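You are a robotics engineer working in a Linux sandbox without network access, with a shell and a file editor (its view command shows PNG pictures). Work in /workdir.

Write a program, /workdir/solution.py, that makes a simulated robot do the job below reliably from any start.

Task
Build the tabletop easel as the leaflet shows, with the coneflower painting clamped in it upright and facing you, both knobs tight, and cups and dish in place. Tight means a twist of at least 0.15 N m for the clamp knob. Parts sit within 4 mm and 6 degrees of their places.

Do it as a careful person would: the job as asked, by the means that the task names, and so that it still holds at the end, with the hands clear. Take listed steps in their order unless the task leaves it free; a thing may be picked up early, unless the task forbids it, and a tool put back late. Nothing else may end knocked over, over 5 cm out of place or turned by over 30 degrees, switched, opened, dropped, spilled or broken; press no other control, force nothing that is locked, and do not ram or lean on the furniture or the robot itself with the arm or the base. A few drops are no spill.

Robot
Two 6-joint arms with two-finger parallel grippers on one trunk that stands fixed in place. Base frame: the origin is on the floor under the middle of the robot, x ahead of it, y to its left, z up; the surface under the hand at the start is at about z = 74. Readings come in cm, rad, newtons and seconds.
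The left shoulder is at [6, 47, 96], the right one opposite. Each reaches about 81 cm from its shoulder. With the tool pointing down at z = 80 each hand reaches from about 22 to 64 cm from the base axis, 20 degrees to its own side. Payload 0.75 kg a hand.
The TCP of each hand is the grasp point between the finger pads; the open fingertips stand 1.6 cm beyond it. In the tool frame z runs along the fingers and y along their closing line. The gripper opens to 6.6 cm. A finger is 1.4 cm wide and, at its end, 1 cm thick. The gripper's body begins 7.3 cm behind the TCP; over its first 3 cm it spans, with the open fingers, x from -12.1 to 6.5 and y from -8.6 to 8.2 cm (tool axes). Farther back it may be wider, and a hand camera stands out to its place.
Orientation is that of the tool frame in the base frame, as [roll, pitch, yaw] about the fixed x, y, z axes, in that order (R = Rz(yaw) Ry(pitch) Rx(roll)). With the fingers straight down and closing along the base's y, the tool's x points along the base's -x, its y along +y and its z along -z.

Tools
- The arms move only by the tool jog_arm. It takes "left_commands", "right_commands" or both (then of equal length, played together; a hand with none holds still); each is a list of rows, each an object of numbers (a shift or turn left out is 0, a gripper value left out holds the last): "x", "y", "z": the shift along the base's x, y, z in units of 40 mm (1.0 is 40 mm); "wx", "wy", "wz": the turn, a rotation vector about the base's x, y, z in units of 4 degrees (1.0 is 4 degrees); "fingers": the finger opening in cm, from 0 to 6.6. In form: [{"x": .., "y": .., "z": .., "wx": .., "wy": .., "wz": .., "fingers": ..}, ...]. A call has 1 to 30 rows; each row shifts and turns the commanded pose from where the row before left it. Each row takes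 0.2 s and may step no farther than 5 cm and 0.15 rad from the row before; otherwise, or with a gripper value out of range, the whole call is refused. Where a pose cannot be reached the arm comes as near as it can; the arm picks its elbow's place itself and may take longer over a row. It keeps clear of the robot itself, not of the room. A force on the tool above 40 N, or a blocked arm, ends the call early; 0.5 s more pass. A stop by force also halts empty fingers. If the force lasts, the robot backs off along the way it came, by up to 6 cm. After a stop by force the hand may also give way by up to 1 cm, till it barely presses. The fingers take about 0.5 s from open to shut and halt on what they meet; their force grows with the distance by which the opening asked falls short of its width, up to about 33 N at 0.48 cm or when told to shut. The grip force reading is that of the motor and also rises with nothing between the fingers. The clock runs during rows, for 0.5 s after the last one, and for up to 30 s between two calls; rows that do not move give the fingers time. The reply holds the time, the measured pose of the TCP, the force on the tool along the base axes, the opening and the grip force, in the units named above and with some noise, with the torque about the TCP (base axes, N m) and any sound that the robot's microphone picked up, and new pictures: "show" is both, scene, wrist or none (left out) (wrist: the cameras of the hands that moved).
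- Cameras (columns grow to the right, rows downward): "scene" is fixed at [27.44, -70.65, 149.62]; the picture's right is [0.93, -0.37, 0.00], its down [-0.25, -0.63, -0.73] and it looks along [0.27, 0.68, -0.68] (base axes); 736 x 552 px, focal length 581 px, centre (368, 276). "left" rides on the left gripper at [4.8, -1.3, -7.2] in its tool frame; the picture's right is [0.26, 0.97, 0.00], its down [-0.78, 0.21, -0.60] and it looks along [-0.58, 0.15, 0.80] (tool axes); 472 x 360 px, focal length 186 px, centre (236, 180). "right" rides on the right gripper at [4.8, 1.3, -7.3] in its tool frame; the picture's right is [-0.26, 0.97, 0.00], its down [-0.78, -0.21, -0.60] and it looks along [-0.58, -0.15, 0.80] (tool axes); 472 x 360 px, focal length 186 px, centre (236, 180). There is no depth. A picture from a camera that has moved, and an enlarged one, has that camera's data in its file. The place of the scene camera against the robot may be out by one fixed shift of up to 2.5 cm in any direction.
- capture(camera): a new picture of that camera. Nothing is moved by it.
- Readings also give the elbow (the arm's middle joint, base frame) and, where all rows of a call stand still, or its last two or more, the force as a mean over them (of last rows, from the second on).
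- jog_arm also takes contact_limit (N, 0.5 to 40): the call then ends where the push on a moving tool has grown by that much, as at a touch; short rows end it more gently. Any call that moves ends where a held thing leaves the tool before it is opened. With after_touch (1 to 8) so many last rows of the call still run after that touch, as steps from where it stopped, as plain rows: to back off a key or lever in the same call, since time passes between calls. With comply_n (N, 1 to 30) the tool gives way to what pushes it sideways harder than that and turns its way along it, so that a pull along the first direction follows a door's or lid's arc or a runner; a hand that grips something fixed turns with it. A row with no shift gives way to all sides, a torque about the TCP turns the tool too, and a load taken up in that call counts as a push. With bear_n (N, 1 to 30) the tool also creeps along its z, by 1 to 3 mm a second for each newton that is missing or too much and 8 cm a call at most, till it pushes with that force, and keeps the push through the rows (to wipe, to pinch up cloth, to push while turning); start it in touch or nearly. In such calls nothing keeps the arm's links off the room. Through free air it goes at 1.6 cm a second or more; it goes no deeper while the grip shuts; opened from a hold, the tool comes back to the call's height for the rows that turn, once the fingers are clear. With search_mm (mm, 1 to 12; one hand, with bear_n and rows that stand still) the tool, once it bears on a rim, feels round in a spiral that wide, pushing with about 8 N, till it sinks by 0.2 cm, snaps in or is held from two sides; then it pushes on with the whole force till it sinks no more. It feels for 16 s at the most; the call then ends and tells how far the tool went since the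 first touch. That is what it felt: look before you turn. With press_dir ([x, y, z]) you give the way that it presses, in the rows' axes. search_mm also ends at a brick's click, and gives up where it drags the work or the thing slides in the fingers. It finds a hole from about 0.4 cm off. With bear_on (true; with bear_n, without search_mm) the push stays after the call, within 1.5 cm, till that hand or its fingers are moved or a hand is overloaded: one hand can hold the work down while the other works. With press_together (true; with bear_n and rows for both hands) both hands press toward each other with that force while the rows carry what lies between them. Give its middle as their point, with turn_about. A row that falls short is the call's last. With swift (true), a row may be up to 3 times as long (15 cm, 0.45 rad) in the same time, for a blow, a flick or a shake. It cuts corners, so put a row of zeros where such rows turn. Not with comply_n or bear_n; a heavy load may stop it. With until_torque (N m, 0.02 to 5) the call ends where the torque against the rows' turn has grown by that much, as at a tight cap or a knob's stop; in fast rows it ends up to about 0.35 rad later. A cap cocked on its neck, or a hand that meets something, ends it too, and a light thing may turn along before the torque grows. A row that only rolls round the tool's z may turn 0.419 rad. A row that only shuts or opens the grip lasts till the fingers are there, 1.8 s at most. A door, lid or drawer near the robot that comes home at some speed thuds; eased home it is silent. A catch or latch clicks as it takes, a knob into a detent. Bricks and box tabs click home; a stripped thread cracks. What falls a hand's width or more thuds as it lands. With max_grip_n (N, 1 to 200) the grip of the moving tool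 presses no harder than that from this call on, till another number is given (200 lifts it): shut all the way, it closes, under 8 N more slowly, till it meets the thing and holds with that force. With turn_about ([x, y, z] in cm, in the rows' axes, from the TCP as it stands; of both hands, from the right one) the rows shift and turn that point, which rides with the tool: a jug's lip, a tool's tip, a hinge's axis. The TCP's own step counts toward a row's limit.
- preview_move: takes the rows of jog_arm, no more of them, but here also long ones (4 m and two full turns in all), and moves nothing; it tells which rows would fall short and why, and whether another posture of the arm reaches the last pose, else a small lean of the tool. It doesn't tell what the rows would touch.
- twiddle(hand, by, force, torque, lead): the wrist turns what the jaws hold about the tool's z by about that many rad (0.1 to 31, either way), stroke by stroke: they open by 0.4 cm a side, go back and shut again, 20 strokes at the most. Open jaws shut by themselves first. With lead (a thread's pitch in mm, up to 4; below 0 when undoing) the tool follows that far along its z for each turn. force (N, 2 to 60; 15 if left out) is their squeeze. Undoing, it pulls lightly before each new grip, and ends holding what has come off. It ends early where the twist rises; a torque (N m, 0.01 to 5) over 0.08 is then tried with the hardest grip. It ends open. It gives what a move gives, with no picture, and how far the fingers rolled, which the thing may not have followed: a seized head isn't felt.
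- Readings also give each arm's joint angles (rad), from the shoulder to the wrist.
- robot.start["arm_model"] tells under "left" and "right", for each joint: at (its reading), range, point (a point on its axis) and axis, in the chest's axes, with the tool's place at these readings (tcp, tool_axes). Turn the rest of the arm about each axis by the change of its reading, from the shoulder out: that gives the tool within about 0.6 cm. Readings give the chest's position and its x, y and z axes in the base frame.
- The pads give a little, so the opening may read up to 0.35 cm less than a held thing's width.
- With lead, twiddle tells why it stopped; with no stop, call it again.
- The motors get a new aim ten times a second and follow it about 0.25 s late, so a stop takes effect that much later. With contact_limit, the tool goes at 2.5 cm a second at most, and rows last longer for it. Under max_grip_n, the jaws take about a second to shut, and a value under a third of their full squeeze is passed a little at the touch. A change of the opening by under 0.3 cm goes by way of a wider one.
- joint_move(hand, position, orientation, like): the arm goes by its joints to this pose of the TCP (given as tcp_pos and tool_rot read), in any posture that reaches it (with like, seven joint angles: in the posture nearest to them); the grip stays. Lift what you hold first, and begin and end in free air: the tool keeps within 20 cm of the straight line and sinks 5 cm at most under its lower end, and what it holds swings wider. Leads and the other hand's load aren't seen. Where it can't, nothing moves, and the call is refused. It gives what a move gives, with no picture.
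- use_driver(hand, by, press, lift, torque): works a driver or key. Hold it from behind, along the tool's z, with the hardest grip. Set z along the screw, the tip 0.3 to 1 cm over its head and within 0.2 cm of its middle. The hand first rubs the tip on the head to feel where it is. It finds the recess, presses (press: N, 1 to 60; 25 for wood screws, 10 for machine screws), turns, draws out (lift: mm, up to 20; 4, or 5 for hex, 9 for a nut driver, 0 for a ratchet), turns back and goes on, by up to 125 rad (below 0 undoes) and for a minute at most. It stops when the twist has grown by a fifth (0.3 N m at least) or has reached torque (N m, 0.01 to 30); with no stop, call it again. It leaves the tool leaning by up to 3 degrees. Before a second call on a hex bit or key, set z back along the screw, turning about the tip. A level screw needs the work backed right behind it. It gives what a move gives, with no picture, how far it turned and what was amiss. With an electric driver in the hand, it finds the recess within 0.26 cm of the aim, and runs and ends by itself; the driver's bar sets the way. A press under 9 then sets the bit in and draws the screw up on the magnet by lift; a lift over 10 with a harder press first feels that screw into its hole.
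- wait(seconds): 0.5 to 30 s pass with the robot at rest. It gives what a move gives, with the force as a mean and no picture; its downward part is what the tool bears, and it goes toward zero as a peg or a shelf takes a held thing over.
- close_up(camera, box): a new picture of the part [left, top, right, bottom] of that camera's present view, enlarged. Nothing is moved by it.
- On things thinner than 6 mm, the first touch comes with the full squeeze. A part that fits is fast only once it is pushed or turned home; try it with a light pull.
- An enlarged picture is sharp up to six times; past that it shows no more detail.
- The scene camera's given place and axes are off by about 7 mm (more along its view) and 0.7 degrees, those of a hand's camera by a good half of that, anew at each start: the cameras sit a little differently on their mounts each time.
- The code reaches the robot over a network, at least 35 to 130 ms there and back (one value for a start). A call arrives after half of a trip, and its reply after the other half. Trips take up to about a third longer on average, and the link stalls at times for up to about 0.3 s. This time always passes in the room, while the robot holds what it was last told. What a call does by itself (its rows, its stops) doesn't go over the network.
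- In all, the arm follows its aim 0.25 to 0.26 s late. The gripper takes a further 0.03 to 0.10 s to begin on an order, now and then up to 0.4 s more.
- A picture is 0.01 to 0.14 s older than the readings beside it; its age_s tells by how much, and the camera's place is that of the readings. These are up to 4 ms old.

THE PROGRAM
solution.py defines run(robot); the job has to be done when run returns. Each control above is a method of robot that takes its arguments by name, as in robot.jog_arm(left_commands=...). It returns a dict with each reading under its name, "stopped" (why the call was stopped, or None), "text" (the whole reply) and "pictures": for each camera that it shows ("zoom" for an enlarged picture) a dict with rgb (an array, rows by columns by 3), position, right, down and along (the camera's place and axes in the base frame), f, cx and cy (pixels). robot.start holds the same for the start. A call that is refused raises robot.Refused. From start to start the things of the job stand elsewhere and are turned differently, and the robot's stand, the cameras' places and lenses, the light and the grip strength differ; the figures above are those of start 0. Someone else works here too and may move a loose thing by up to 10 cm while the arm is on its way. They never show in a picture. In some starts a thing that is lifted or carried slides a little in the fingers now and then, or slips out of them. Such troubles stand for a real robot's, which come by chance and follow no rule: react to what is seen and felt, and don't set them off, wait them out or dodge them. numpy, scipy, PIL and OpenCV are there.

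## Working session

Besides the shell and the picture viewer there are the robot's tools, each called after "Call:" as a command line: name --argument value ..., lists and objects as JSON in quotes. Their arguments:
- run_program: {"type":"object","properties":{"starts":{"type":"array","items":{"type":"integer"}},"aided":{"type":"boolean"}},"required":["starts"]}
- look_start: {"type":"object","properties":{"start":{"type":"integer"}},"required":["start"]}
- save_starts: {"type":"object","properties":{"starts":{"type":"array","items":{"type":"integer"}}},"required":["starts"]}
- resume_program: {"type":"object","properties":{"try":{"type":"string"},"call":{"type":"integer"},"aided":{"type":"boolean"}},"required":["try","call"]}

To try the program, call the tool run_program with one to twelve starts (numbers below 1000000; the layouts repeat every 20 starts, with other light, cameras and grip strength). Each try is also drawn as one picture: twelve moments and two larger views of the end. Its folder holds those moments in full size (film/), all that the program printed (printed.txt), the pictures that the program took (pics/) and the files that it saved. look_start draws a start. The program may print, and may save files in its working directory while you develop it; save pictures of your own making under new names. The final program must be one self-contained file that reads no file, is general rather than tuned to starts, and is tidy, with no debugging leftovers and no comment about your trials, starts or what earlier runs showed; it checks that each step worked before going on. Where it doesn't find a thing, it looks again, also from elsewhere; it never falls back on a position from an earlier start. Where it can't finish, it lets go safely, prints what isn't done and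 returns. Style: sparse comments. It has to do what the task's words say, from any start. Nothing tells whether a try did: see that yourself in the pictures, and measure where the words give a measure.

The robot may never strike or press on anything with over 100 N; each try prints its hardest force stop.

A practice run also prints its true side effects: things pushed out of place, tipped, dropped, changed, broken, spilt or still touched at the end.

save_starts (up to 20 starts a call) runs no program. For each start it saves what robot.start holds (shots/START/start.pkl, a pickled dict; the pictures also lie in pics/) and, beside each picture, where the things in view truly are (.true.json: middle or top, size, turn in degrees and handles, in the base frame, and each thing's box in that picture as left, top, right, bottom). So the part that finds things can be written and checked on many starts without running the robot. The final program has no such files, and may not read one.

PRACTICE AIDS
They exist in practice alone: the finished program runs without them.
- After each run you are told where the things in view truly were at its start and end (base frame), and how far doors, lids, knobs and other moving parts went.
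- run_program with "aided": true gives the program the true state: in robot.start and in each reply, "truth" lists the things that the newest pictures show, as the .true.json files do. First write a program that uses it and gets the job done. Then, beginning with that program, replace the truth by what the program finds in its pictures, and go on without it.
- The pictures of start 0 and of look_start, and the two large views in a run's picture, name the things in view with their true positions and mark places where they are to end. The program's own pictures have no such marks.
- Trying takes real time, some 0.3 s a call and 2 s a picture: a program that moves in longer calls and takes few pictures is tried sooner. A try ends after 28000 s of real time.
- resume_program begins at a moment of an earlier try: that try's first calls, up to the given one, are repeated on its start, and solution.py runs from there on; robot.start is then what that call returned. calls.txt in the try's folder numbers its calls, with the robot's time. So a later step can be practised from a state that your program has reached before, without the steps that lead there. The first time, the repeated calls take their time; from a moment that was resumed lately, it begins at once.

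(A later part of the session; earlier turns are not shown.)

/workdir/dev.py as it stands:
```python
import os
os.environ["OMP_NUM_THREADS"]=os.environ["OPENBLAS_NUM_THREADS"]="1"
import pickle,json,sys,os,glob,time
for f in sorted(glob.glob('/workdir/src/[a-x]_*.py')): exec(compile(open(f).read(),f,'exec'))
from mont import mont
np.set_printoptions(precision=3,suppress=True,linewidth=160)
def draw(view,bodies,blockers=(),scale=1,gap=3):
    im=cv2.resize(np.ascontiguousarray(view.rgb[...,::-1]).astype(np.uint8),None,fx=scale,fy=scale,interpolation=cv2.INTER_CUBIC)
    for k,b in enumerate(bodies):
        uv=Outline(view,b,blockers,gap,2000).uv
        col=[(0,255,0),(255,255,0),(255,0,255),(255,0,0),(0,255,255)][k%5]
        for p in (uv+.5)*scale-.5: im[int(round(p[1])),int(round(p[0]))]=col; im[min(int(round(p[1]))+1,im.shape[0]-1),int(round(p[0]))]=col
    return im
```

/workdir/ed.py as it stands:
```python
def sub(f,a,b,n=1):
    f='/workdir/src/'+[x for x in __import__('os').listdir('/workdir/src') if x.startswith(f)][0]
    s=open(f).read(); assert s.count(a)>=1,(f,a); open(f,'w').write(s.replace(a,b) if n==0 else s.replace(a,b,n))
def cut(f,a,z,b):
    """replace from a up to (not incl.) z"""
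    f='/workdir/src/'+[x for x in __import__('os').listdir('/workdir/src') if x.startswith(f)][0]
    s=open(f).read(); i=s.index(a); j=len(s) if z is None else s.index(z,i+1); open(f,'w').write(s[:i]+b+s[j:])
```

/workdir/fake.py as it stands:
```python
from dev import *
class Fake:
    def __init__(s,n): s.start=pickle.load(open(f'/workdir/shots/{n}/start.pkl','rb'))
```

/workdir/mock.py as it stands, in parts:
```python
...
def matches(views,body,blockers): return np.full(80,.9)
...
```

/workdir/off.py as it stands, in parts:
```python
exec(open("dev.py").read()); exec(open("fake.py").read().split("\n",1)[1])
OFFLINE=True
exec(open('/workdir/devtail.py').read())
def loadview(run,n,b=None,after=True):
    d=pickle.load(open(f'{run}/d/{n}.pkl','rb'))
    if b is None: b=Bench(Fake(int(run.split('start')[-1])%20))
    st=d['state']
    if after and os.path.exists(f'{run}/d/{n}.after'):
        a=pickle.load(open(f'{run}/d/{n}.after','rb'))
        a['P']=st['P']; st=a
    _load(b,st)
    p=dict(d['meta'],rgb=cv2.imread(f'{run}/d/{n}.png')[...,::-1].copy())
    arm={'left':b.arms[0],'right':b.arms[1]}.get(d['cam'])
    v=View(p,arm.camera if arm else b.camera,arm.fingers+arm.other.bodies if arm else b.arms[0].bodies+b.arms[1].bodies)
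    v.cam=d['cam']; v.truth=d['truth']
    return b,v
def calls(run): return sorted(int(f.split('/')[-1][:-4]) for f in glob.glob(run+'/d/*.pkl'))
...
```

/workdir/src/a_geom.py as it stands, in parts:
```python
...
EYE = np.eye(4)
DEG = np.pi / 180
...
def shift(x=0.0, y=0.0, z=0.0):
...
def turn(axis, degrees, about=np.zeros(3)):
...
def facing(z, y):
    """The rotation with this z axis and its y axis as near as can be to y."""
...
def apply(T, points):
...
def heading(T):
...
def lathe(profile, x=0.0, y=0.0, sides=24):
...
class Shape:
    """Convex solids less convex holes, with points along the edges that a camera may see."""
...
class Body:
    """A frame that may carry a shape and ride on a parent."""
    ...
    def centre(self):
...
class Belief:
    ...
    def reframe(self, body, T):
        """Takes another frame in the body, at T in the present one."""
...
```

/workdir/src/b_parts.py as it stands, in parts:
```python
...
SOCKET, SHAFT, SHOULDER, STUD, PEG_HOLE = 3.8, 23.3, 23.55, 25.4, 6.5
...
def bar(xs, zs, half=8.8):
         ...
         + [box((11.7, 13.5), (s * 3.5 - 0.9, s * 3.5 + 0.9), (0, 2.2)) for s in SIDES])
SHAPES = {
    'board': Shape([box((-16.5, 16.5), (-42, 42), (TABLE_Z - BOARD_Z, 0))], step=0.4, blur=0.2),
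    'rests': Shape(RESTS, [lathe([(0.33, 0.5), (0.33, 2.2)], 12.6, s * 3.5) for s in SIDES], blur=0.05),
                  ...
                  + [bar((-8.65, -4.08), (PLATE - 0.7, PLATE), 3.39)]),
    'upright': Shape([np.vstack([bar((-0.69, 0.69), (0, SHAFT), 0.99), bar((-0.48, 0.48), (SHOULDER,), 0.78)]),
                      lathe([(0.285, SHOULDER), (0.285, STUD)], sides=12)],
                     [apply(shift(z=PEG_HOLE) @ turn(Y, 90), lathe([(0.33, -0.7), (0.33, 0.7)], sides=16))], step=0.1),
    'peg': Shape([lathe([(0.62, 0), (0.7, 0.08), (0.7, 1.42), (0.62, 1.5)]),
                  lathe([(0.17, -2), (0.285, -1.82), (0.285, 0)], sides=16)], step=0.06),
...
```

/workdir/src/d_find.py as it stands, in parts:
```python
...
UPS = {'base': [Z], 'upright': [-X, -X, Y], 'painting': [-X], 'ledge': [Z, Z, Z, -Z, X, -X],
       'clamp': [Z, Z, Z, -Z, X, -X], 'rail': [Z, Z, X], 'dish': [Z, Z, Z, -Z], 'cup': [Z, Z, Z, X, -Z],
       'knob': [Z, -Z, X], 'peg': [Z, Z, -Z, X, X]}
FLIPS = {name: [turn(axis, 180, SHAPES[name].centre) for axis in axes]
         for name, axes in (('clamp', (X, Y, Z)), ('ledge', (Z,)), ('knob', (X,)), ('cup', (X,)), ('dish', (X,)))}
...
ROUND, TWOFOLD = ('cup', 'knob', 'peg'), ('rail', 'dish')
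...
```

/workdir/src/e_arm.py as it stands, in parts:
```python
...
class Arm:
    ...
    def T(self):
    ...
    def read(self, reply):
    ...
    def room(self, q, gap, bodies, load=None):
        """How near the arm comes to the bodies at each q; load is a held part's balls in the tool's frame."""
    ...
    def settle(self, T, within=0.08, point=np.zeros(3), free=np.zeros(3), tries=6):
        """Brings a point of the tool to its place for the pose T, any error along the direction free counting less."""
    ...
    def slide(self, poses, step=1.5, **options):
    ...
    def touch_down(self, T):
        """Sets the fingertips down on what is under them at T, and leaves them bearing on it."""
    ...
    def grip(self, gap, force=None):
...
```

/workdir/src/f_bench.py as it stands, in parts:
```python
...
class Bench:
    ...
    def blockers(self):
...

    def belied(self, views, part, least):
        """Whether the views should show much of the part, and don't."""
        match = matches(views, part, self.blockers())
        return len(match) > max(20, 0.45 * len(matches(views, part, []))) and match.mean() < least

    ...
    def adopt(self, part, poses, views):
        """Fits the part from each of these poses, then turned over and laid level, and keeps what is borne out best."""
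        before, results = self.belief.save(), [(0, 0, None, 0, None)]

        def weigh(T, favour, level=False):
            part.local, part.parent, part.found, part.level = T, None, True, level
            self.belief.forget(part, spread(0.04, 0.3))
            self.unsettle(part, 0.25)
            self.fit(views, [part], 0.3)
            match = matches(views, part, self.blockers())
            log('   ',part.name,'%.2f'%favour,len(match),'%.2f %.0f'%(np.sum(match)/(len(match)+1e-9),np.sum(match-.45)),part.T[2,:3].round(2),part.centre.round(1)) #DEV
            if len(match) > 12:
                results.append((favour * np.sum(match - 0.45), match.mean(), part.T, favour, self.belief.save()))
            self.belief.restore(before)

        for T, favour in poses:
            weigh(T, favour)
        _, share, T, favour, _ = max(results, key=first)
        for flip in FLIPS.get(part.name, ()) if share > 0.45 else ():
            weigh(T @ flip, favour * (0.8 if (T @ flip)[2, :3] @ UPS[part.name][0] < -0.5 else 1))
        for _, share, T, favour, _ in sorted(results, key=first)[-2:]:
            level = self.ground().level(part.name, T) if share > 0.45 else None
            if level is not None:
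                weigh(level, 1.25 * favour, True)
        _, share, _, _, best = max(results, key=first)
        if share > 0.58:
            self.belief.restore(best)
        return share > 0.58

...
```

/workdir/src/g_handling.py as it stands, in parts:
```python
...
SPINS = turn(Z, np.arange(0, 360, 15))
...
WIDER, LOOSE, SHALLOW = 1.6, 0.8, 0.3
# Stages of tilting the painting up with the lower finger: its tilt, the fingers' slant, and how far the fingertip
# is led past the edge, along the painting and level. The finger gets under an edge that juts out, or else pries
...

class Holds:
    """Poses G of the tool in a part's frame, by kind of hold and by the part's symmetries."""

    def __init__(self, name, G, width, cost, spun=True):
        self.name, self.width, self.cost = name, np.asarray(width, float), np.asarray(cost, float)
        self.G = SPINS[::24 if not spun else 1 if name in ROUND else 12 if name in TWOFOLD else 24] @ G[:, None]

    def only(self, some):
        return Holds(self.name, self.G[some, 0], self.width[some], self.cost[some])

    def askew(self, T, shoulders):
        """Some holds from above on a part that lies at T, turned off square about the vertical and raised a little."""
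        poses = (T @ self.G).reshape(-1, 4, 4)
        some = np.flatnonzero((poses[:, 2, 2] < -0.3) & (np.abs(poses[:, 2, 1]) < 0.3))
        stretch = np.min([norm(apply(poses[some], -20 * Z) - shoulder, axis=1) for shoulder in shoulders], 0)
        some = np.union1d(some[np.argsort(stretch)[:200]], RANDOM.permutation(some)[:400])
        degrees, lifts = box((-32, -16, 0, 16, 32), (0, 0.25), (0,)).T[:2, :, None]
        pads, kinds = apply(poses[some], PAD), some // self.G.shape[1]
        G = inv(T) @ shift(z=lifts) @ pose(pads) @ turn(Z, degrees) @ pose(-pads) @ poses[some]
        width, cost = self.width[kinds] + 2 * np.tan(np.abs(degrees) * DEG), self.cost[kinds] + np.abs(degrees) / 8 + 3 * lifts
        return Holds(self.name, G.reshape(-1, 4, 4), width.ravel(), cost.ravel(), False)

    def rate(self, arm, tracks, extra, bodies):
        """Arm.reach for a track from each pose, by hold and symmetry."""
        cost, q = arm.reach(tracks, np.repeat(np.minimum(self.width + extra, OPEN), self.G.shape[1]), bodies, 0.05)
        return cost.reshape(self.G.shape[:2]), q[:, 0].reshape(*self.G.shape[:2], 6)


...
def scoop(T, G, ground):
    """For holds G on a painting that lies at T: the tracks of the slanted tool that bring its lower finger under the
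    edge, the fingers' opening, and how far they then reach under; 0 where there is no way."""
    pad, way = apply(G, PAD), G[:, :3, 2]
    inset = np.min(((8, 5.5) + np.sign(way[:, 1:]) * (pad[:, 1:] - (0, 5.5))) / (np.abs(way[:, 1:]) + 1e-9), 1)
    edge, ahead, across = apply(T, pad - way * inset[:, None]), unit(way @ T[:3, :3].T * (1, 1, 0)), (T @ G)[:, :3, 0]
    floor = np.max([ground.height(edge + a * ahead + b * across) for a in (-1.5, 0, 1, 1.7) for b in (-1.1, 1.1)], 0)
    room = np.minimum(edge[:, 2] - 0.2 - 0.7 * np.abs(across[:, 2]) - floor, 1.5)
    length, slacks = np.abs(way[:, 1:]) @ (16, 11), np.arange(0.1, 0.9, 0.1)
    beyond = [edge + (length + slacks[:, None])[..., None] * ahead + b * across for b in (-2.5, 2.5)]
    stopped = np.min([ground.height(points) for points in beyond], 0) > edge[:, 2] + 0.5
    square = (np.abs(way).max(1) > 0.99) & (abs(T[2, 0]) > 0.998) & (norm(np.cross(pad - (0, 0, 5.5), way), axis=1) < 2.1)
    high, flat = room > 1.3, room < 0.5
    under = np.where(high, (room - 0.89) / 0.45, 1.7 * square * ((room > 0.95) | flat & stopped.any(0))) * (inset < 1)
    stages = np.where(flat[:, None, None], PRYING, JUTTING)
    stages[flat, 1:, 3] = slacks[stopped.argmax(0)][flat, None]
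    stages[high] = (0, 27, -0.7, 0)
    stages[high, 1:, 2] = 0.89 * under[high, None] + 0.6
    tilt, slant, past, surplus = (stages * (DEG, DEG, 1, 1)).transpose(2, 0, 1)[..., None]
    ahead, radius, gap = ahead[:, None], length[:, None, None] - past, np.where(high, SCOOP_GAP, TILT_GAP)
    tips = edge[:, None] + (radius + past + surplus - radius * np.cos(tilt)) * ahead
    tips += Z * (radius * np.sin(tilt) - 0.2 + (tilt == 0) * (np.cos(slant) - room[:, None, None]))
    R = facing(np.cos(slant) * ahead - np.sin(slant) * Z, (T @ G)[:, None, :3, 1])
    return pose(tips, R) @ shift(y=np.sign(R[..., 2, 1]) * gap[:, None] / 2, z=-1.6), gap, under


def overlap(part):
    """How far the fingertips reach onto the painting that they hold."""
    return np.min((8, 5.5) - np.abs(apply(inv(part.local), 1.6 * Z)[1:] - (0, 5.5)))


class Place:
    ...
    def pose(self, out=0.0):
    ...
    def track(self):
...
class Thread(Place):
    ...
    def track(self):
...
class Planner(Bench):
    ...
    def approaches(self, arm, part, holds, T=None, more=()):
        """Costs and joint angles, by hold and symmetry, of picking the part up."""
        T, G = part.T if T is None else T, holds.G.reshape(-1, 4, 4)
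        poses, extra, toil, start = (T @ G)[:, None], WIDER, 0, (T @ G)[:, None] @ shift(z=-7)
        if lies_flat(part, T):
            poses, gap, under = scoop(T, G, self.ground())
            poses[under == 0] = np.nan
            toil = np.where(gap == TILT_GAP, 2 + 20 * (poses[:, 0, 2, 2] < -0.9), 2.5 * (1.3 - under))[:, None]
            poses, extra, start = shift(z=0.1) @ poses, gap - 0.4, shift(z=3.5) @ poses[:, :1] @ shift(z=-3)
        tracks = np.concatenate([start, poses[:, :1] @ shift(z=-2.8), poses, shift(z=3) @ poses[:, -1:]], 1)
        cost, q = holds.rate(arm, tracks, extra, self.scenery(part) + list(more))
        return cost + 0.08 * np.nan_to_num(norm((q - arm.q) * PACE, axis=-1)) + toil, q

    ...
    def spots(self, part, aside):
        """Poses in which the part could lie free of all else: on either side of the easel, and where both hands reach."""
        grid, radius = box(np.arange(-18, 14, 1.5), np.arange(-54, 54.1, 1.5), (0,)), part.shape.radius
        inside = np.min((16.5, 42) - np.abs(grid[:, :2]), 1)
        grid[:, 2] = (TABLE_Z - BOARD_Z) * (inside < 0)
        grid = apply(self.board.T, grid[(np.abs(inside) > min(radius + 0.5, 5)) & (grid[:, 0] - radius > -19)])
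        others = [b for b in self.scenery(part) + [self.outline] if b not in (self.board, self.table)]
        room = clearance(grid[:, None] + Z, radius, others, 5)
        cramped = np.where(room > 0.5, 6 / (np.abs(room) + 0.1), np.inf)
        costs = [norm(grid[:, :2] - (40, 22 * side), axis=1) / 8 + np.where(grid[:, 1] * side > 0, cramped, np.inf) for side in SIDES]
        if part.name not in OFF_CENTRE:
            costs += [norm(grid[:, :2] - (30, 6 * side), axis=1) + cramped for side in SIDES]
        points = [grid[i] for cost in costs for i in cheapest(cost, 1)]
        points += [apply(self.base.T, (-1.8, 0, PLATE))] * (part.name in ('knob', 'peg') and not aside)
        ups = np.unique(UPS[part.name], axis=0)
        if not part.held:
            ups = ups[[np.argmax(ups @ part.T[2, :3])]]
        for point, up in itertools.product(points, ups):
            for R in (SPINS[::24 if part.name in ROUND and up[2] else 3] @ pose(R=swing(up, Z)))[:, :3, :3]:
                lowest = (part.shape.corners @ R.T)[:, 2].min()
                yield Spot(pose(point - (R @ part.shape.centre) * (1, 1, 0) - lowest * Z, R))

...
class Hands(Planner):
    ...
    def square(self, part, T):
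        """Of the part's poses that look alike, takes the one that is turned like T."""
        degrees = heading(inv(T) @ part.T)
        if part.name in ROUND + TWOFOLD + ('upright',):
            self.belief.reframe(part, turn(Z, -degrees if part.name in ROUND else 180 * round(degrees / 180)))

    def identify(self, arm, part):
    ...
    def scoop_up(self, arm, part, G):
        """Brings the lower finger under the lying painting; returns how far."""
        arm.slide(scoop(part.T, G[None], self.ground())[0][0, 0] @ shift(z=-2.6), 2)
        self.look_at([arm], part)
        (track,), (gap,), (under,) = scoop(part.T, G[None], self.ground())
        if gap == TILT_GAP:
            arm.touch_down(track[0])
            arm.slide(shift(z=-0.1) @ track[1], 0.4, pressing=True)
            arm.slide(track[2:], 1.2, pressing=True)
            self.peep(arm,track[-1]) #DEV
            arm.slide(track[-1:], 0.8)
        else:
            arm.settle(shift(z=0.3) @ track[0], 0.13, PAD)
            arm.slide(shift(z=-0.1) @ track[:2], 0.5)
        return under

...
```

View /workdir/v/a.png

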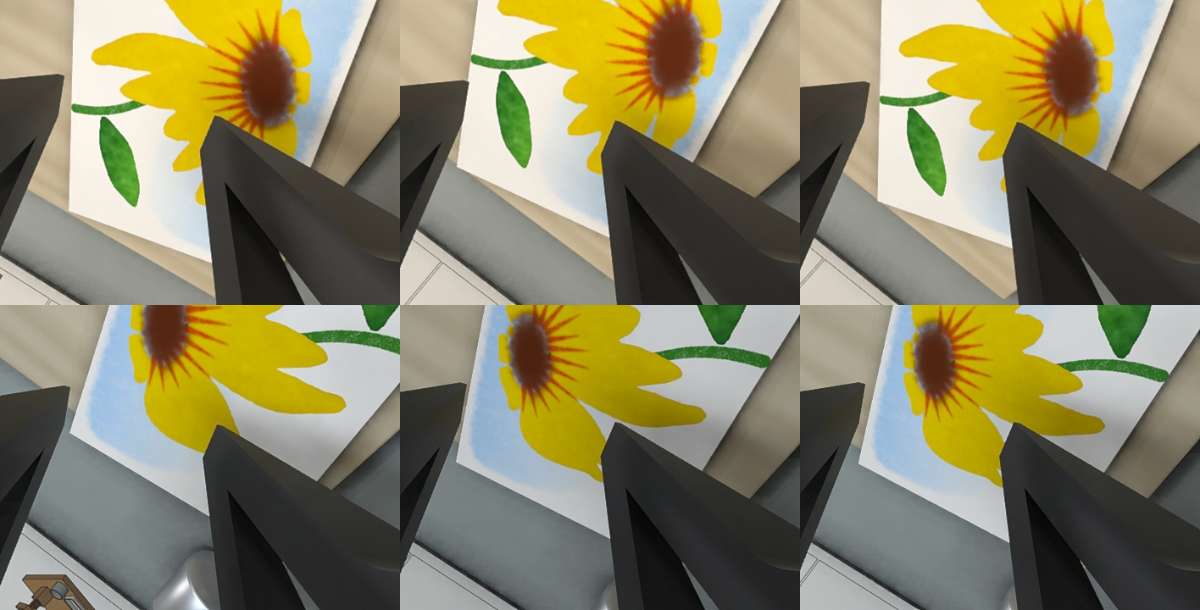

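```bash
cd /workdir; cat ed.py; cat > t22.py <<'E'
from ed import *
# --- painting
cut('g','# Stages of tilting the painting up','class Holds','''# Stages of raising an edge of the painting that juts out only a little above the ground: the painting's tilt, the fingers'
# slant, how far the lower fingertip is led past the edge, along the painting and level, and the fingers' opening.
# The finger just catches the edge and pinches it; only once the painting stands steeply can it slip farther under.
SCOOP_GAP, TILT_GAP, NUDGE = 6.2, 3.6, 1.3
RAISING = np.array([(0, 32, -0.6, 0, TILT_GAP), (0, 32, 0.5, 0.7, TILT_GAP), (4, 26, 0.4, 1, TILT_GAP), (10, 18, 0.4, 1.2, TILT_GAP),
                    (28, 27, 0.4, 1.2, 0.4), (45, 44, 0.4, 1.2, 0.4), (64, 64, 0.5, 1.2, 0.4), (64, 66, 2, 1.2, 0.4)])


''')
cut('g','    length, slacks = np.abs(way','def overlap(part)','''    square = (np.abs(way).max(1) > 0.99) & (abs(T[2, 0]) > 0.998) & (norm(np.cross(pad - (0, 0, 5.5), way), axis=1) < 2.1)
    high, stages = room > 1.3, np.tile(RAISING, (len(G), 1, 1))
    under = np.where(high, (room - 0.89) / 0.45, 1.7 * square * (room > 0.95)) * (inset < 1)
    stages[high] = (0, 27, -0.7, 0, SCOOP_GAP)
    stages[high, 1:, 2] = 0.89 * under[high, None] + 0.6
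    tilt, slant, past, surplus, gap = (stages * (DEG, DEG, 1, 1, 1)).transpose(2, 0, 1)[..., None]
    ahead, radius = ahead[:, None], (np.abs(way[:, 1:]) @ (16, 11))[:, None, None] - past
    tips = edge[:, None] + (radius + past + surplus - radius * np.cos(tilt)) * ahead
    tips += Z * (radius * np.sin(tilt) - 0.2 + (tilt == 0) * (np.cos(slant) - room[:, None, None]))
    R = facing(np.cos(slant) * ahead - np.sin(slant) * Z, (T @ G)[:, None, :3, 1])
    return pose(tips, R) @ shift(y=np.sign(R[..., 2, 1]) * gap[..., 0] / 2, z=-1.6), gap[:, 0, 0], under


''')
sub('g','2 + 20 * (poses[:, 0, 2, 2] < -0.9), 2.5','2, 2.5')
cut('g',"            arm.touch_down(track[0])","        else:\n            arm.settle(shift(z=0.3) @ track[0]",'''            arm.touch_down(track[0])
            arm.slide(shift(z=-0.25) @ track[1], 0.4, pressing=True)
            arm.slide(track[2:4], 0.8, pressing=True)
            arm.grip(0.2)
            arm.slide(track[4:7], 1.2, pressing=True)
            arm.grip(1.4)
            arm.slide(track[7], 0.6)
''')
# --- upright's ends
sub('g','''        degrees = heading(inv(T) @ part.T)
        if part.name in ROUND + TWOFOLD + ('upright',):
            self.belief.reframe(part, turn(Z, -degrees if part.name in ROUND else 180 * round(degrees / 180)))
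''','''        local = inv(T) @ part.T
        if part.name in ROUND + TWOFOLD + ('upright',):
            self.belief.reframe(part, turn(Z, -heading(local) if part.name in ROUND else 180 * (local[0, 0] < 0)))
''')
sub('f','''            if len(match) > 12:
                results.append((favour * np.sum(match - 0.45), match.mean()''','''            if len(match) > 12:
                results.append((favour * (np.sum(match - 0.45) + 4 * self.marks(views, part)), match.mean()''')
sub('f','''    def belied(self''','''    def marks(self, views, part, T=EYE):
        """The evidence of an upright's stud and hole, by which its ends differ, for its pose changed by T."""
        marks = Body('marks', MARKS, part.T @ T)
        return np.sum(matches(views, marks, [b for b in self.blockers() if b is not part]) - 0.45) if part.name == 'upright' else 0

    def belied(self''')
sub('f',"(0.8 if (T @ flip)[2, :3] @ UPS[part.name][0] < -0.5 else 1))","(0.8 if (T @ flip - T)[2, :3] @ UPS[part.name][0] < -1 else 1))")
sub('f',"part.T[2,:3].round(2),part.centre.round(1)) #DEV","part.T[2,:3].round(2),part.centre.round(1),'%.0f'%self.marks(views,part)) #DEV")
sub('b','''    'upright': Shape([np.vstack([bar((-0.69, 0.69), (0, SHAFT), 0.99), bar((-0.48, 0.48), (SHOULDER,), 0.78)]),
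                      lathe([(0.285, SHOULDER), (0.285, STUD)], sides=12)],
                     [apply(shift(z=PEG_HOLE) @ turn(Y, 90), lathe([(0.33, -0.7), (0.33, 0.7)], sides=16))], step=0.1),
''','''    'upright': Shape(*UPRIGHT, step=0.1),
''')
sub('b','''SHAPES = {
''','''UPRIGHT = ([np.vstack([bar((-0.69, 0.69), (0, SHAFT), 0.99), bar((-0.48, 0.48), (SHOULDER,), 0.78)]),
            lathe([(0.285, SHOULDER), (0.285, STUD)], sides=12)],
           [apply(shift(z=PEG_HOLE) @ turn(Y, 90), lathe([(0.33, -0.7), (0.33, 0.7)], sides=16))])
MARKS = Shape(*UPRIGHT, step=0.05, keep=lambda P: (np.abs(P[:, 1]) < 0.4) & (P[:, 2] > 1) & (np.abs(P[:, 2] - SHOULDER) > 0.3))
SHAPES = {
''')
# --- spots
sub('g','''        if not part.held:
            ups = ups[[np.argmax(ups @ part.T[2, :3])]]
''','''        ups = ups[ups[:, 2] < 1] if part.name == 'peg' else ups
        if not part.held:
            ups = ups[[np.argmax((ups @ (part.T @ symmetries(part.name))[:, 2, :3].T).max(1))]]
''')
sub('g','''class Holds:''','''def symmetries(name):
    return SPINS[::1 if name in ROUND else 12 if name in TWOFOLD else 24]


class Holds:''')
sub('g',"self.G = SPINS[::24 if not spun else 1 if name in ROUND else 12 if name in TWOFOLD else 24] @ G[:, None]","self.G = symmetries(name if spun else None) @ G[:, None]")
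E
python t22.py; cat > t38.py <<'E'
exec(open("off.py").read())
_l=log
def log(*a): pass
import re
for run in sys.argv[1:]:
    seen=set()
    for l in open(run+'/log.txt'):
        m=re.match(r'(\d+) \d+\|   fit \[([\d, ]+)\] (base\+)?upright ',l)
        if m and m[2] not in seen and int(m[1])<300 and int(m[1])>40:
            seen.add(m[2]); ns=[int(x) for x in m[2].split(',')]; out=[]
            for n in ns:
                b,v=loadview(run,n)
                p=min(b.kit[1:3],key=lambda p:(not p.held,p.placed,norm(p.centre-b.arms[0].T[:3,3])))
                out.append((b.marks([v],p),b.marks([v],p,FLIPS['upright'][0])))
            print(n,'H' if p.held else '',*np.sum(out,0).round(),end=' | ')
    print()
E
python t38.py runs/029_start50 runs/029_start42 runs/029_start43
```

```text
def sub(f,a,b,n=1):
    f='/workdir/src/'+[x for x in __import__('os').listdir('/workdir/src') if x.startswith(f)][0]
    s=open(f).read(); assert s.count(a)>=1,(f,a); open(f,'w').write(s.replace(a,b) if n==0 else s.replace(a,b,n))
def cut(f,a,z,b):
    """replace from a up to (not incl.) z"""
    f='/workdir/src/'+[x for x in __import__('os').listdir('/workdir/src') if x.startswith(f)][0]
    s=open(f).read(); i=s.index(a); j=len(s) if z is None else s.index(z,i+1); open(f,'w').write(s[:i]+b+s[j:])
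65  14.0 -13.0 | 70  14.0 -31.0 | 73  16.0 -31.0 | 82 H 27.0 -23.0 | 85 H 17.0 -23.0 | 89 H 2.0 -11.0 | 93 H 5.0 -6.0 | 101 H 7.0 -2.0 | 108 H 22.0 -15.0 | 110 H 7.0 0.0 | 115 H 21.0 -15.0 | 117 H 5.0 0.0 | 122 H 18.0 -15.0 | 124 H 9.0 0.0 | 129 H 20.0 -16.0 | 131 H 6.0 0.0 | 136 H 24.0 -16.0 | 138 H 7.0 0.0 | 143 H 21.0 -16.0 | 145 H 8.0 0.0 | 150 H 24.0 -17.0 | 152 H 8.0 0.0 | 157 H 17.0 -17.0 | 159 H 10.0 0.0 | 164 H 21.0 -17.0 | 166 H 8.0 0.0 | 178  -35.0 -12.0 | 184  18.0 -12.0 | 209  18.0 -12.0 | 214  11.0 -31.0 | 218  -27.0 -12.0 | 221  -28.0 -0.0 | 230 H -26.0 11.0 | 233 H -23.0 -6.0 | 237 H -12.0 6.0 | 240 H -9.0 10.0 | 249 H -10.0 0.0 | 251 H -14.0 0.0 | 254 H 0.0 7.0 | 259 H -8.0 1.0 | 268 H -8.0 -2.0 | 274 H -10.0 2.0 | 283 H -8.0 -0.0 | 290 H -8.0 0.0 | 299 H -9.0 -2.0 | 
73  8.0 -34.0 | 76  7.0 -32.0 | 81 H 17.0 -28.0 | 84 H 16.0 -24.0 | 88 H 0.0 -10.0 | 91 H 0.0 -3.0 | 97 H 0.0 -2.0 | 102 H 0.0 -4.0 | 107 H 0.0 -2.0 | 114 H 11.0 -8.0 | 116 H 9.0 0.0 | 121 H 8.0 -9.0 | 123 H 9.0 0.0 | 128 H 10.0 -9.0 | 130 H 8.0 0.0 | 135 H 13.0 -9.0 | 137 H 10.0 0.0 | 142 H 8.0 -9.0 | 144 H 7.0 0.0 | 149 H 10.0 -9.0 | 151 H 8.0 0.0 | 156 H 14.0 -9.0 | 158 H 9.0 0.0 | 166  7.0 -11.0 | 175  10.0 -36.0 | 178  20.0 -32.0 | 184 H 32.0 -34.0 | 187 H 22.0 -12.0 | 191 H 7.0 -9.0 | 194 H -3.0 -12.0 | 203 H 1.0 -2.0 | 206 H 0.0 0.0 | 221 H 0.0 0.0 | 245 H 0.0 0.0 | 260 H 0.0 0.0 | 284 H 0.0 0.0 | 
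65  17.0 -2.0 | 95  14.0 -22.0 | 99  -12.0 -16.0 | 102  21.0 -16.0 | 109 H 36.0 -21.0 | 112 H 23.0 -18.0 | 115 H 7.0 2.0 | 117 H 0.0 4.0 | 124 H 0.0 -13.0 | 127 H 3.0 -4.0 | 130 H 0.0 -12.0 | 133 H 0.0 -3.0 | 137 H 0.0 -2.0 | 144 H 4.0 -2.0 | 146 H -1.0 -0.0 | 152 H 10.0 -3.0 | 154 H 6.0 -0.0 | 159 H 8.0 -4.0 | 167  19.0 -3.0 | 176  15.0 -16.0 | 179  13.0 -16.0 | 186 H 23.0 -19.0 | 190 H 21.0 -28.0 | 193 H 0.0 -12.0 | 195 H 0.0 -1.0 | 202 H 0.0 -1.0 | 209 H 18.0 -8.0 | 210 H 3.0 0.0 | 218  6.0 -15.0 | 
```

```bash
cd /workdir; ls; wc -l src/*; df -h . | tail -1; nproc
```

```text
__pycache__
bak
build.sh
cal.pkl
dev.py
devtail.py
dims.py
ed.py
exp1.py
exp2.py
exp3.py
exp4.py
exp5.py
exp6.py
exp7.py
exp8.py
exp9.py
exp_cal.py
fake.py
lg.sh
lg2.sh
mock.py
mont.py
off.py
old
pics
runs
shots
show.py
solution.py
src
start0
t1.py
t10.py
t11.py
t12.py
t13.py
t2.py
t20.py
t21.py
t22.py
t23.py
t24.py
t25.py
t26.py
t27.py
t28.py
t29.py
t3.py
t30.py
t31.py
t32.py
t33.py
t34.py
t35.py
t36.py
t37.py
t38.py
t4.py
t5.py
t6.py
t7.py
t8.py
t9.py
v
   353 src/a_geom.py
    97 src/b_parts.py
   223 src/c_vision.py
   182 src/d_find.py
   324 src/e_arm.py
   271 src/f_bench.py
   818 src/g_handling.py
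   456 src/h_build.py
    11 src/x_run.py
  2735 total
/dev/vda        252G  6.2G   76G   8% /
2
[ctx8] x_run.py recreated; bak/ has src backups; mock.py RUN = kinematic smoke test (no vision). exp7.py = painting pick experiment
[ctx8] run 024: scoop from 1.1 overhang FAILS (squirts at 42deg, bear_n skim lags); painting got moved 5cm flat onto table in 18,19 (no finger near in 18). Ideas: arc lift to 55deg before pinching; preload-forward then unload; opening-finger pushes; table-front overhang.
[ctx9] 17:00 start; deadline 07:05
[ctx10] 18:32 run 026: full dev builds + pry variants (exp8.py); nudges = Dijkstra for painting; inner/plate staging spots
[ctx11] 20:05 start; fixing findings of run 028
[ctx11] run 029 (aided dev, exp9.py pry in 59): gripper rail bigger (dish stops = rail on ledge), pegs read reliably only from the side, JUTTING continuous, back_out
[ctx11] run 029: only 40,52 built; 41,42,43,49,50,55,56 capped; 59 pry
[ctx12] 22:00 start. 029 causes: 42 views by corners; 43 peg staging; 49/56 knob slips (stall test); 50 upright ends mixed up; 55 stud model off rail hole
```

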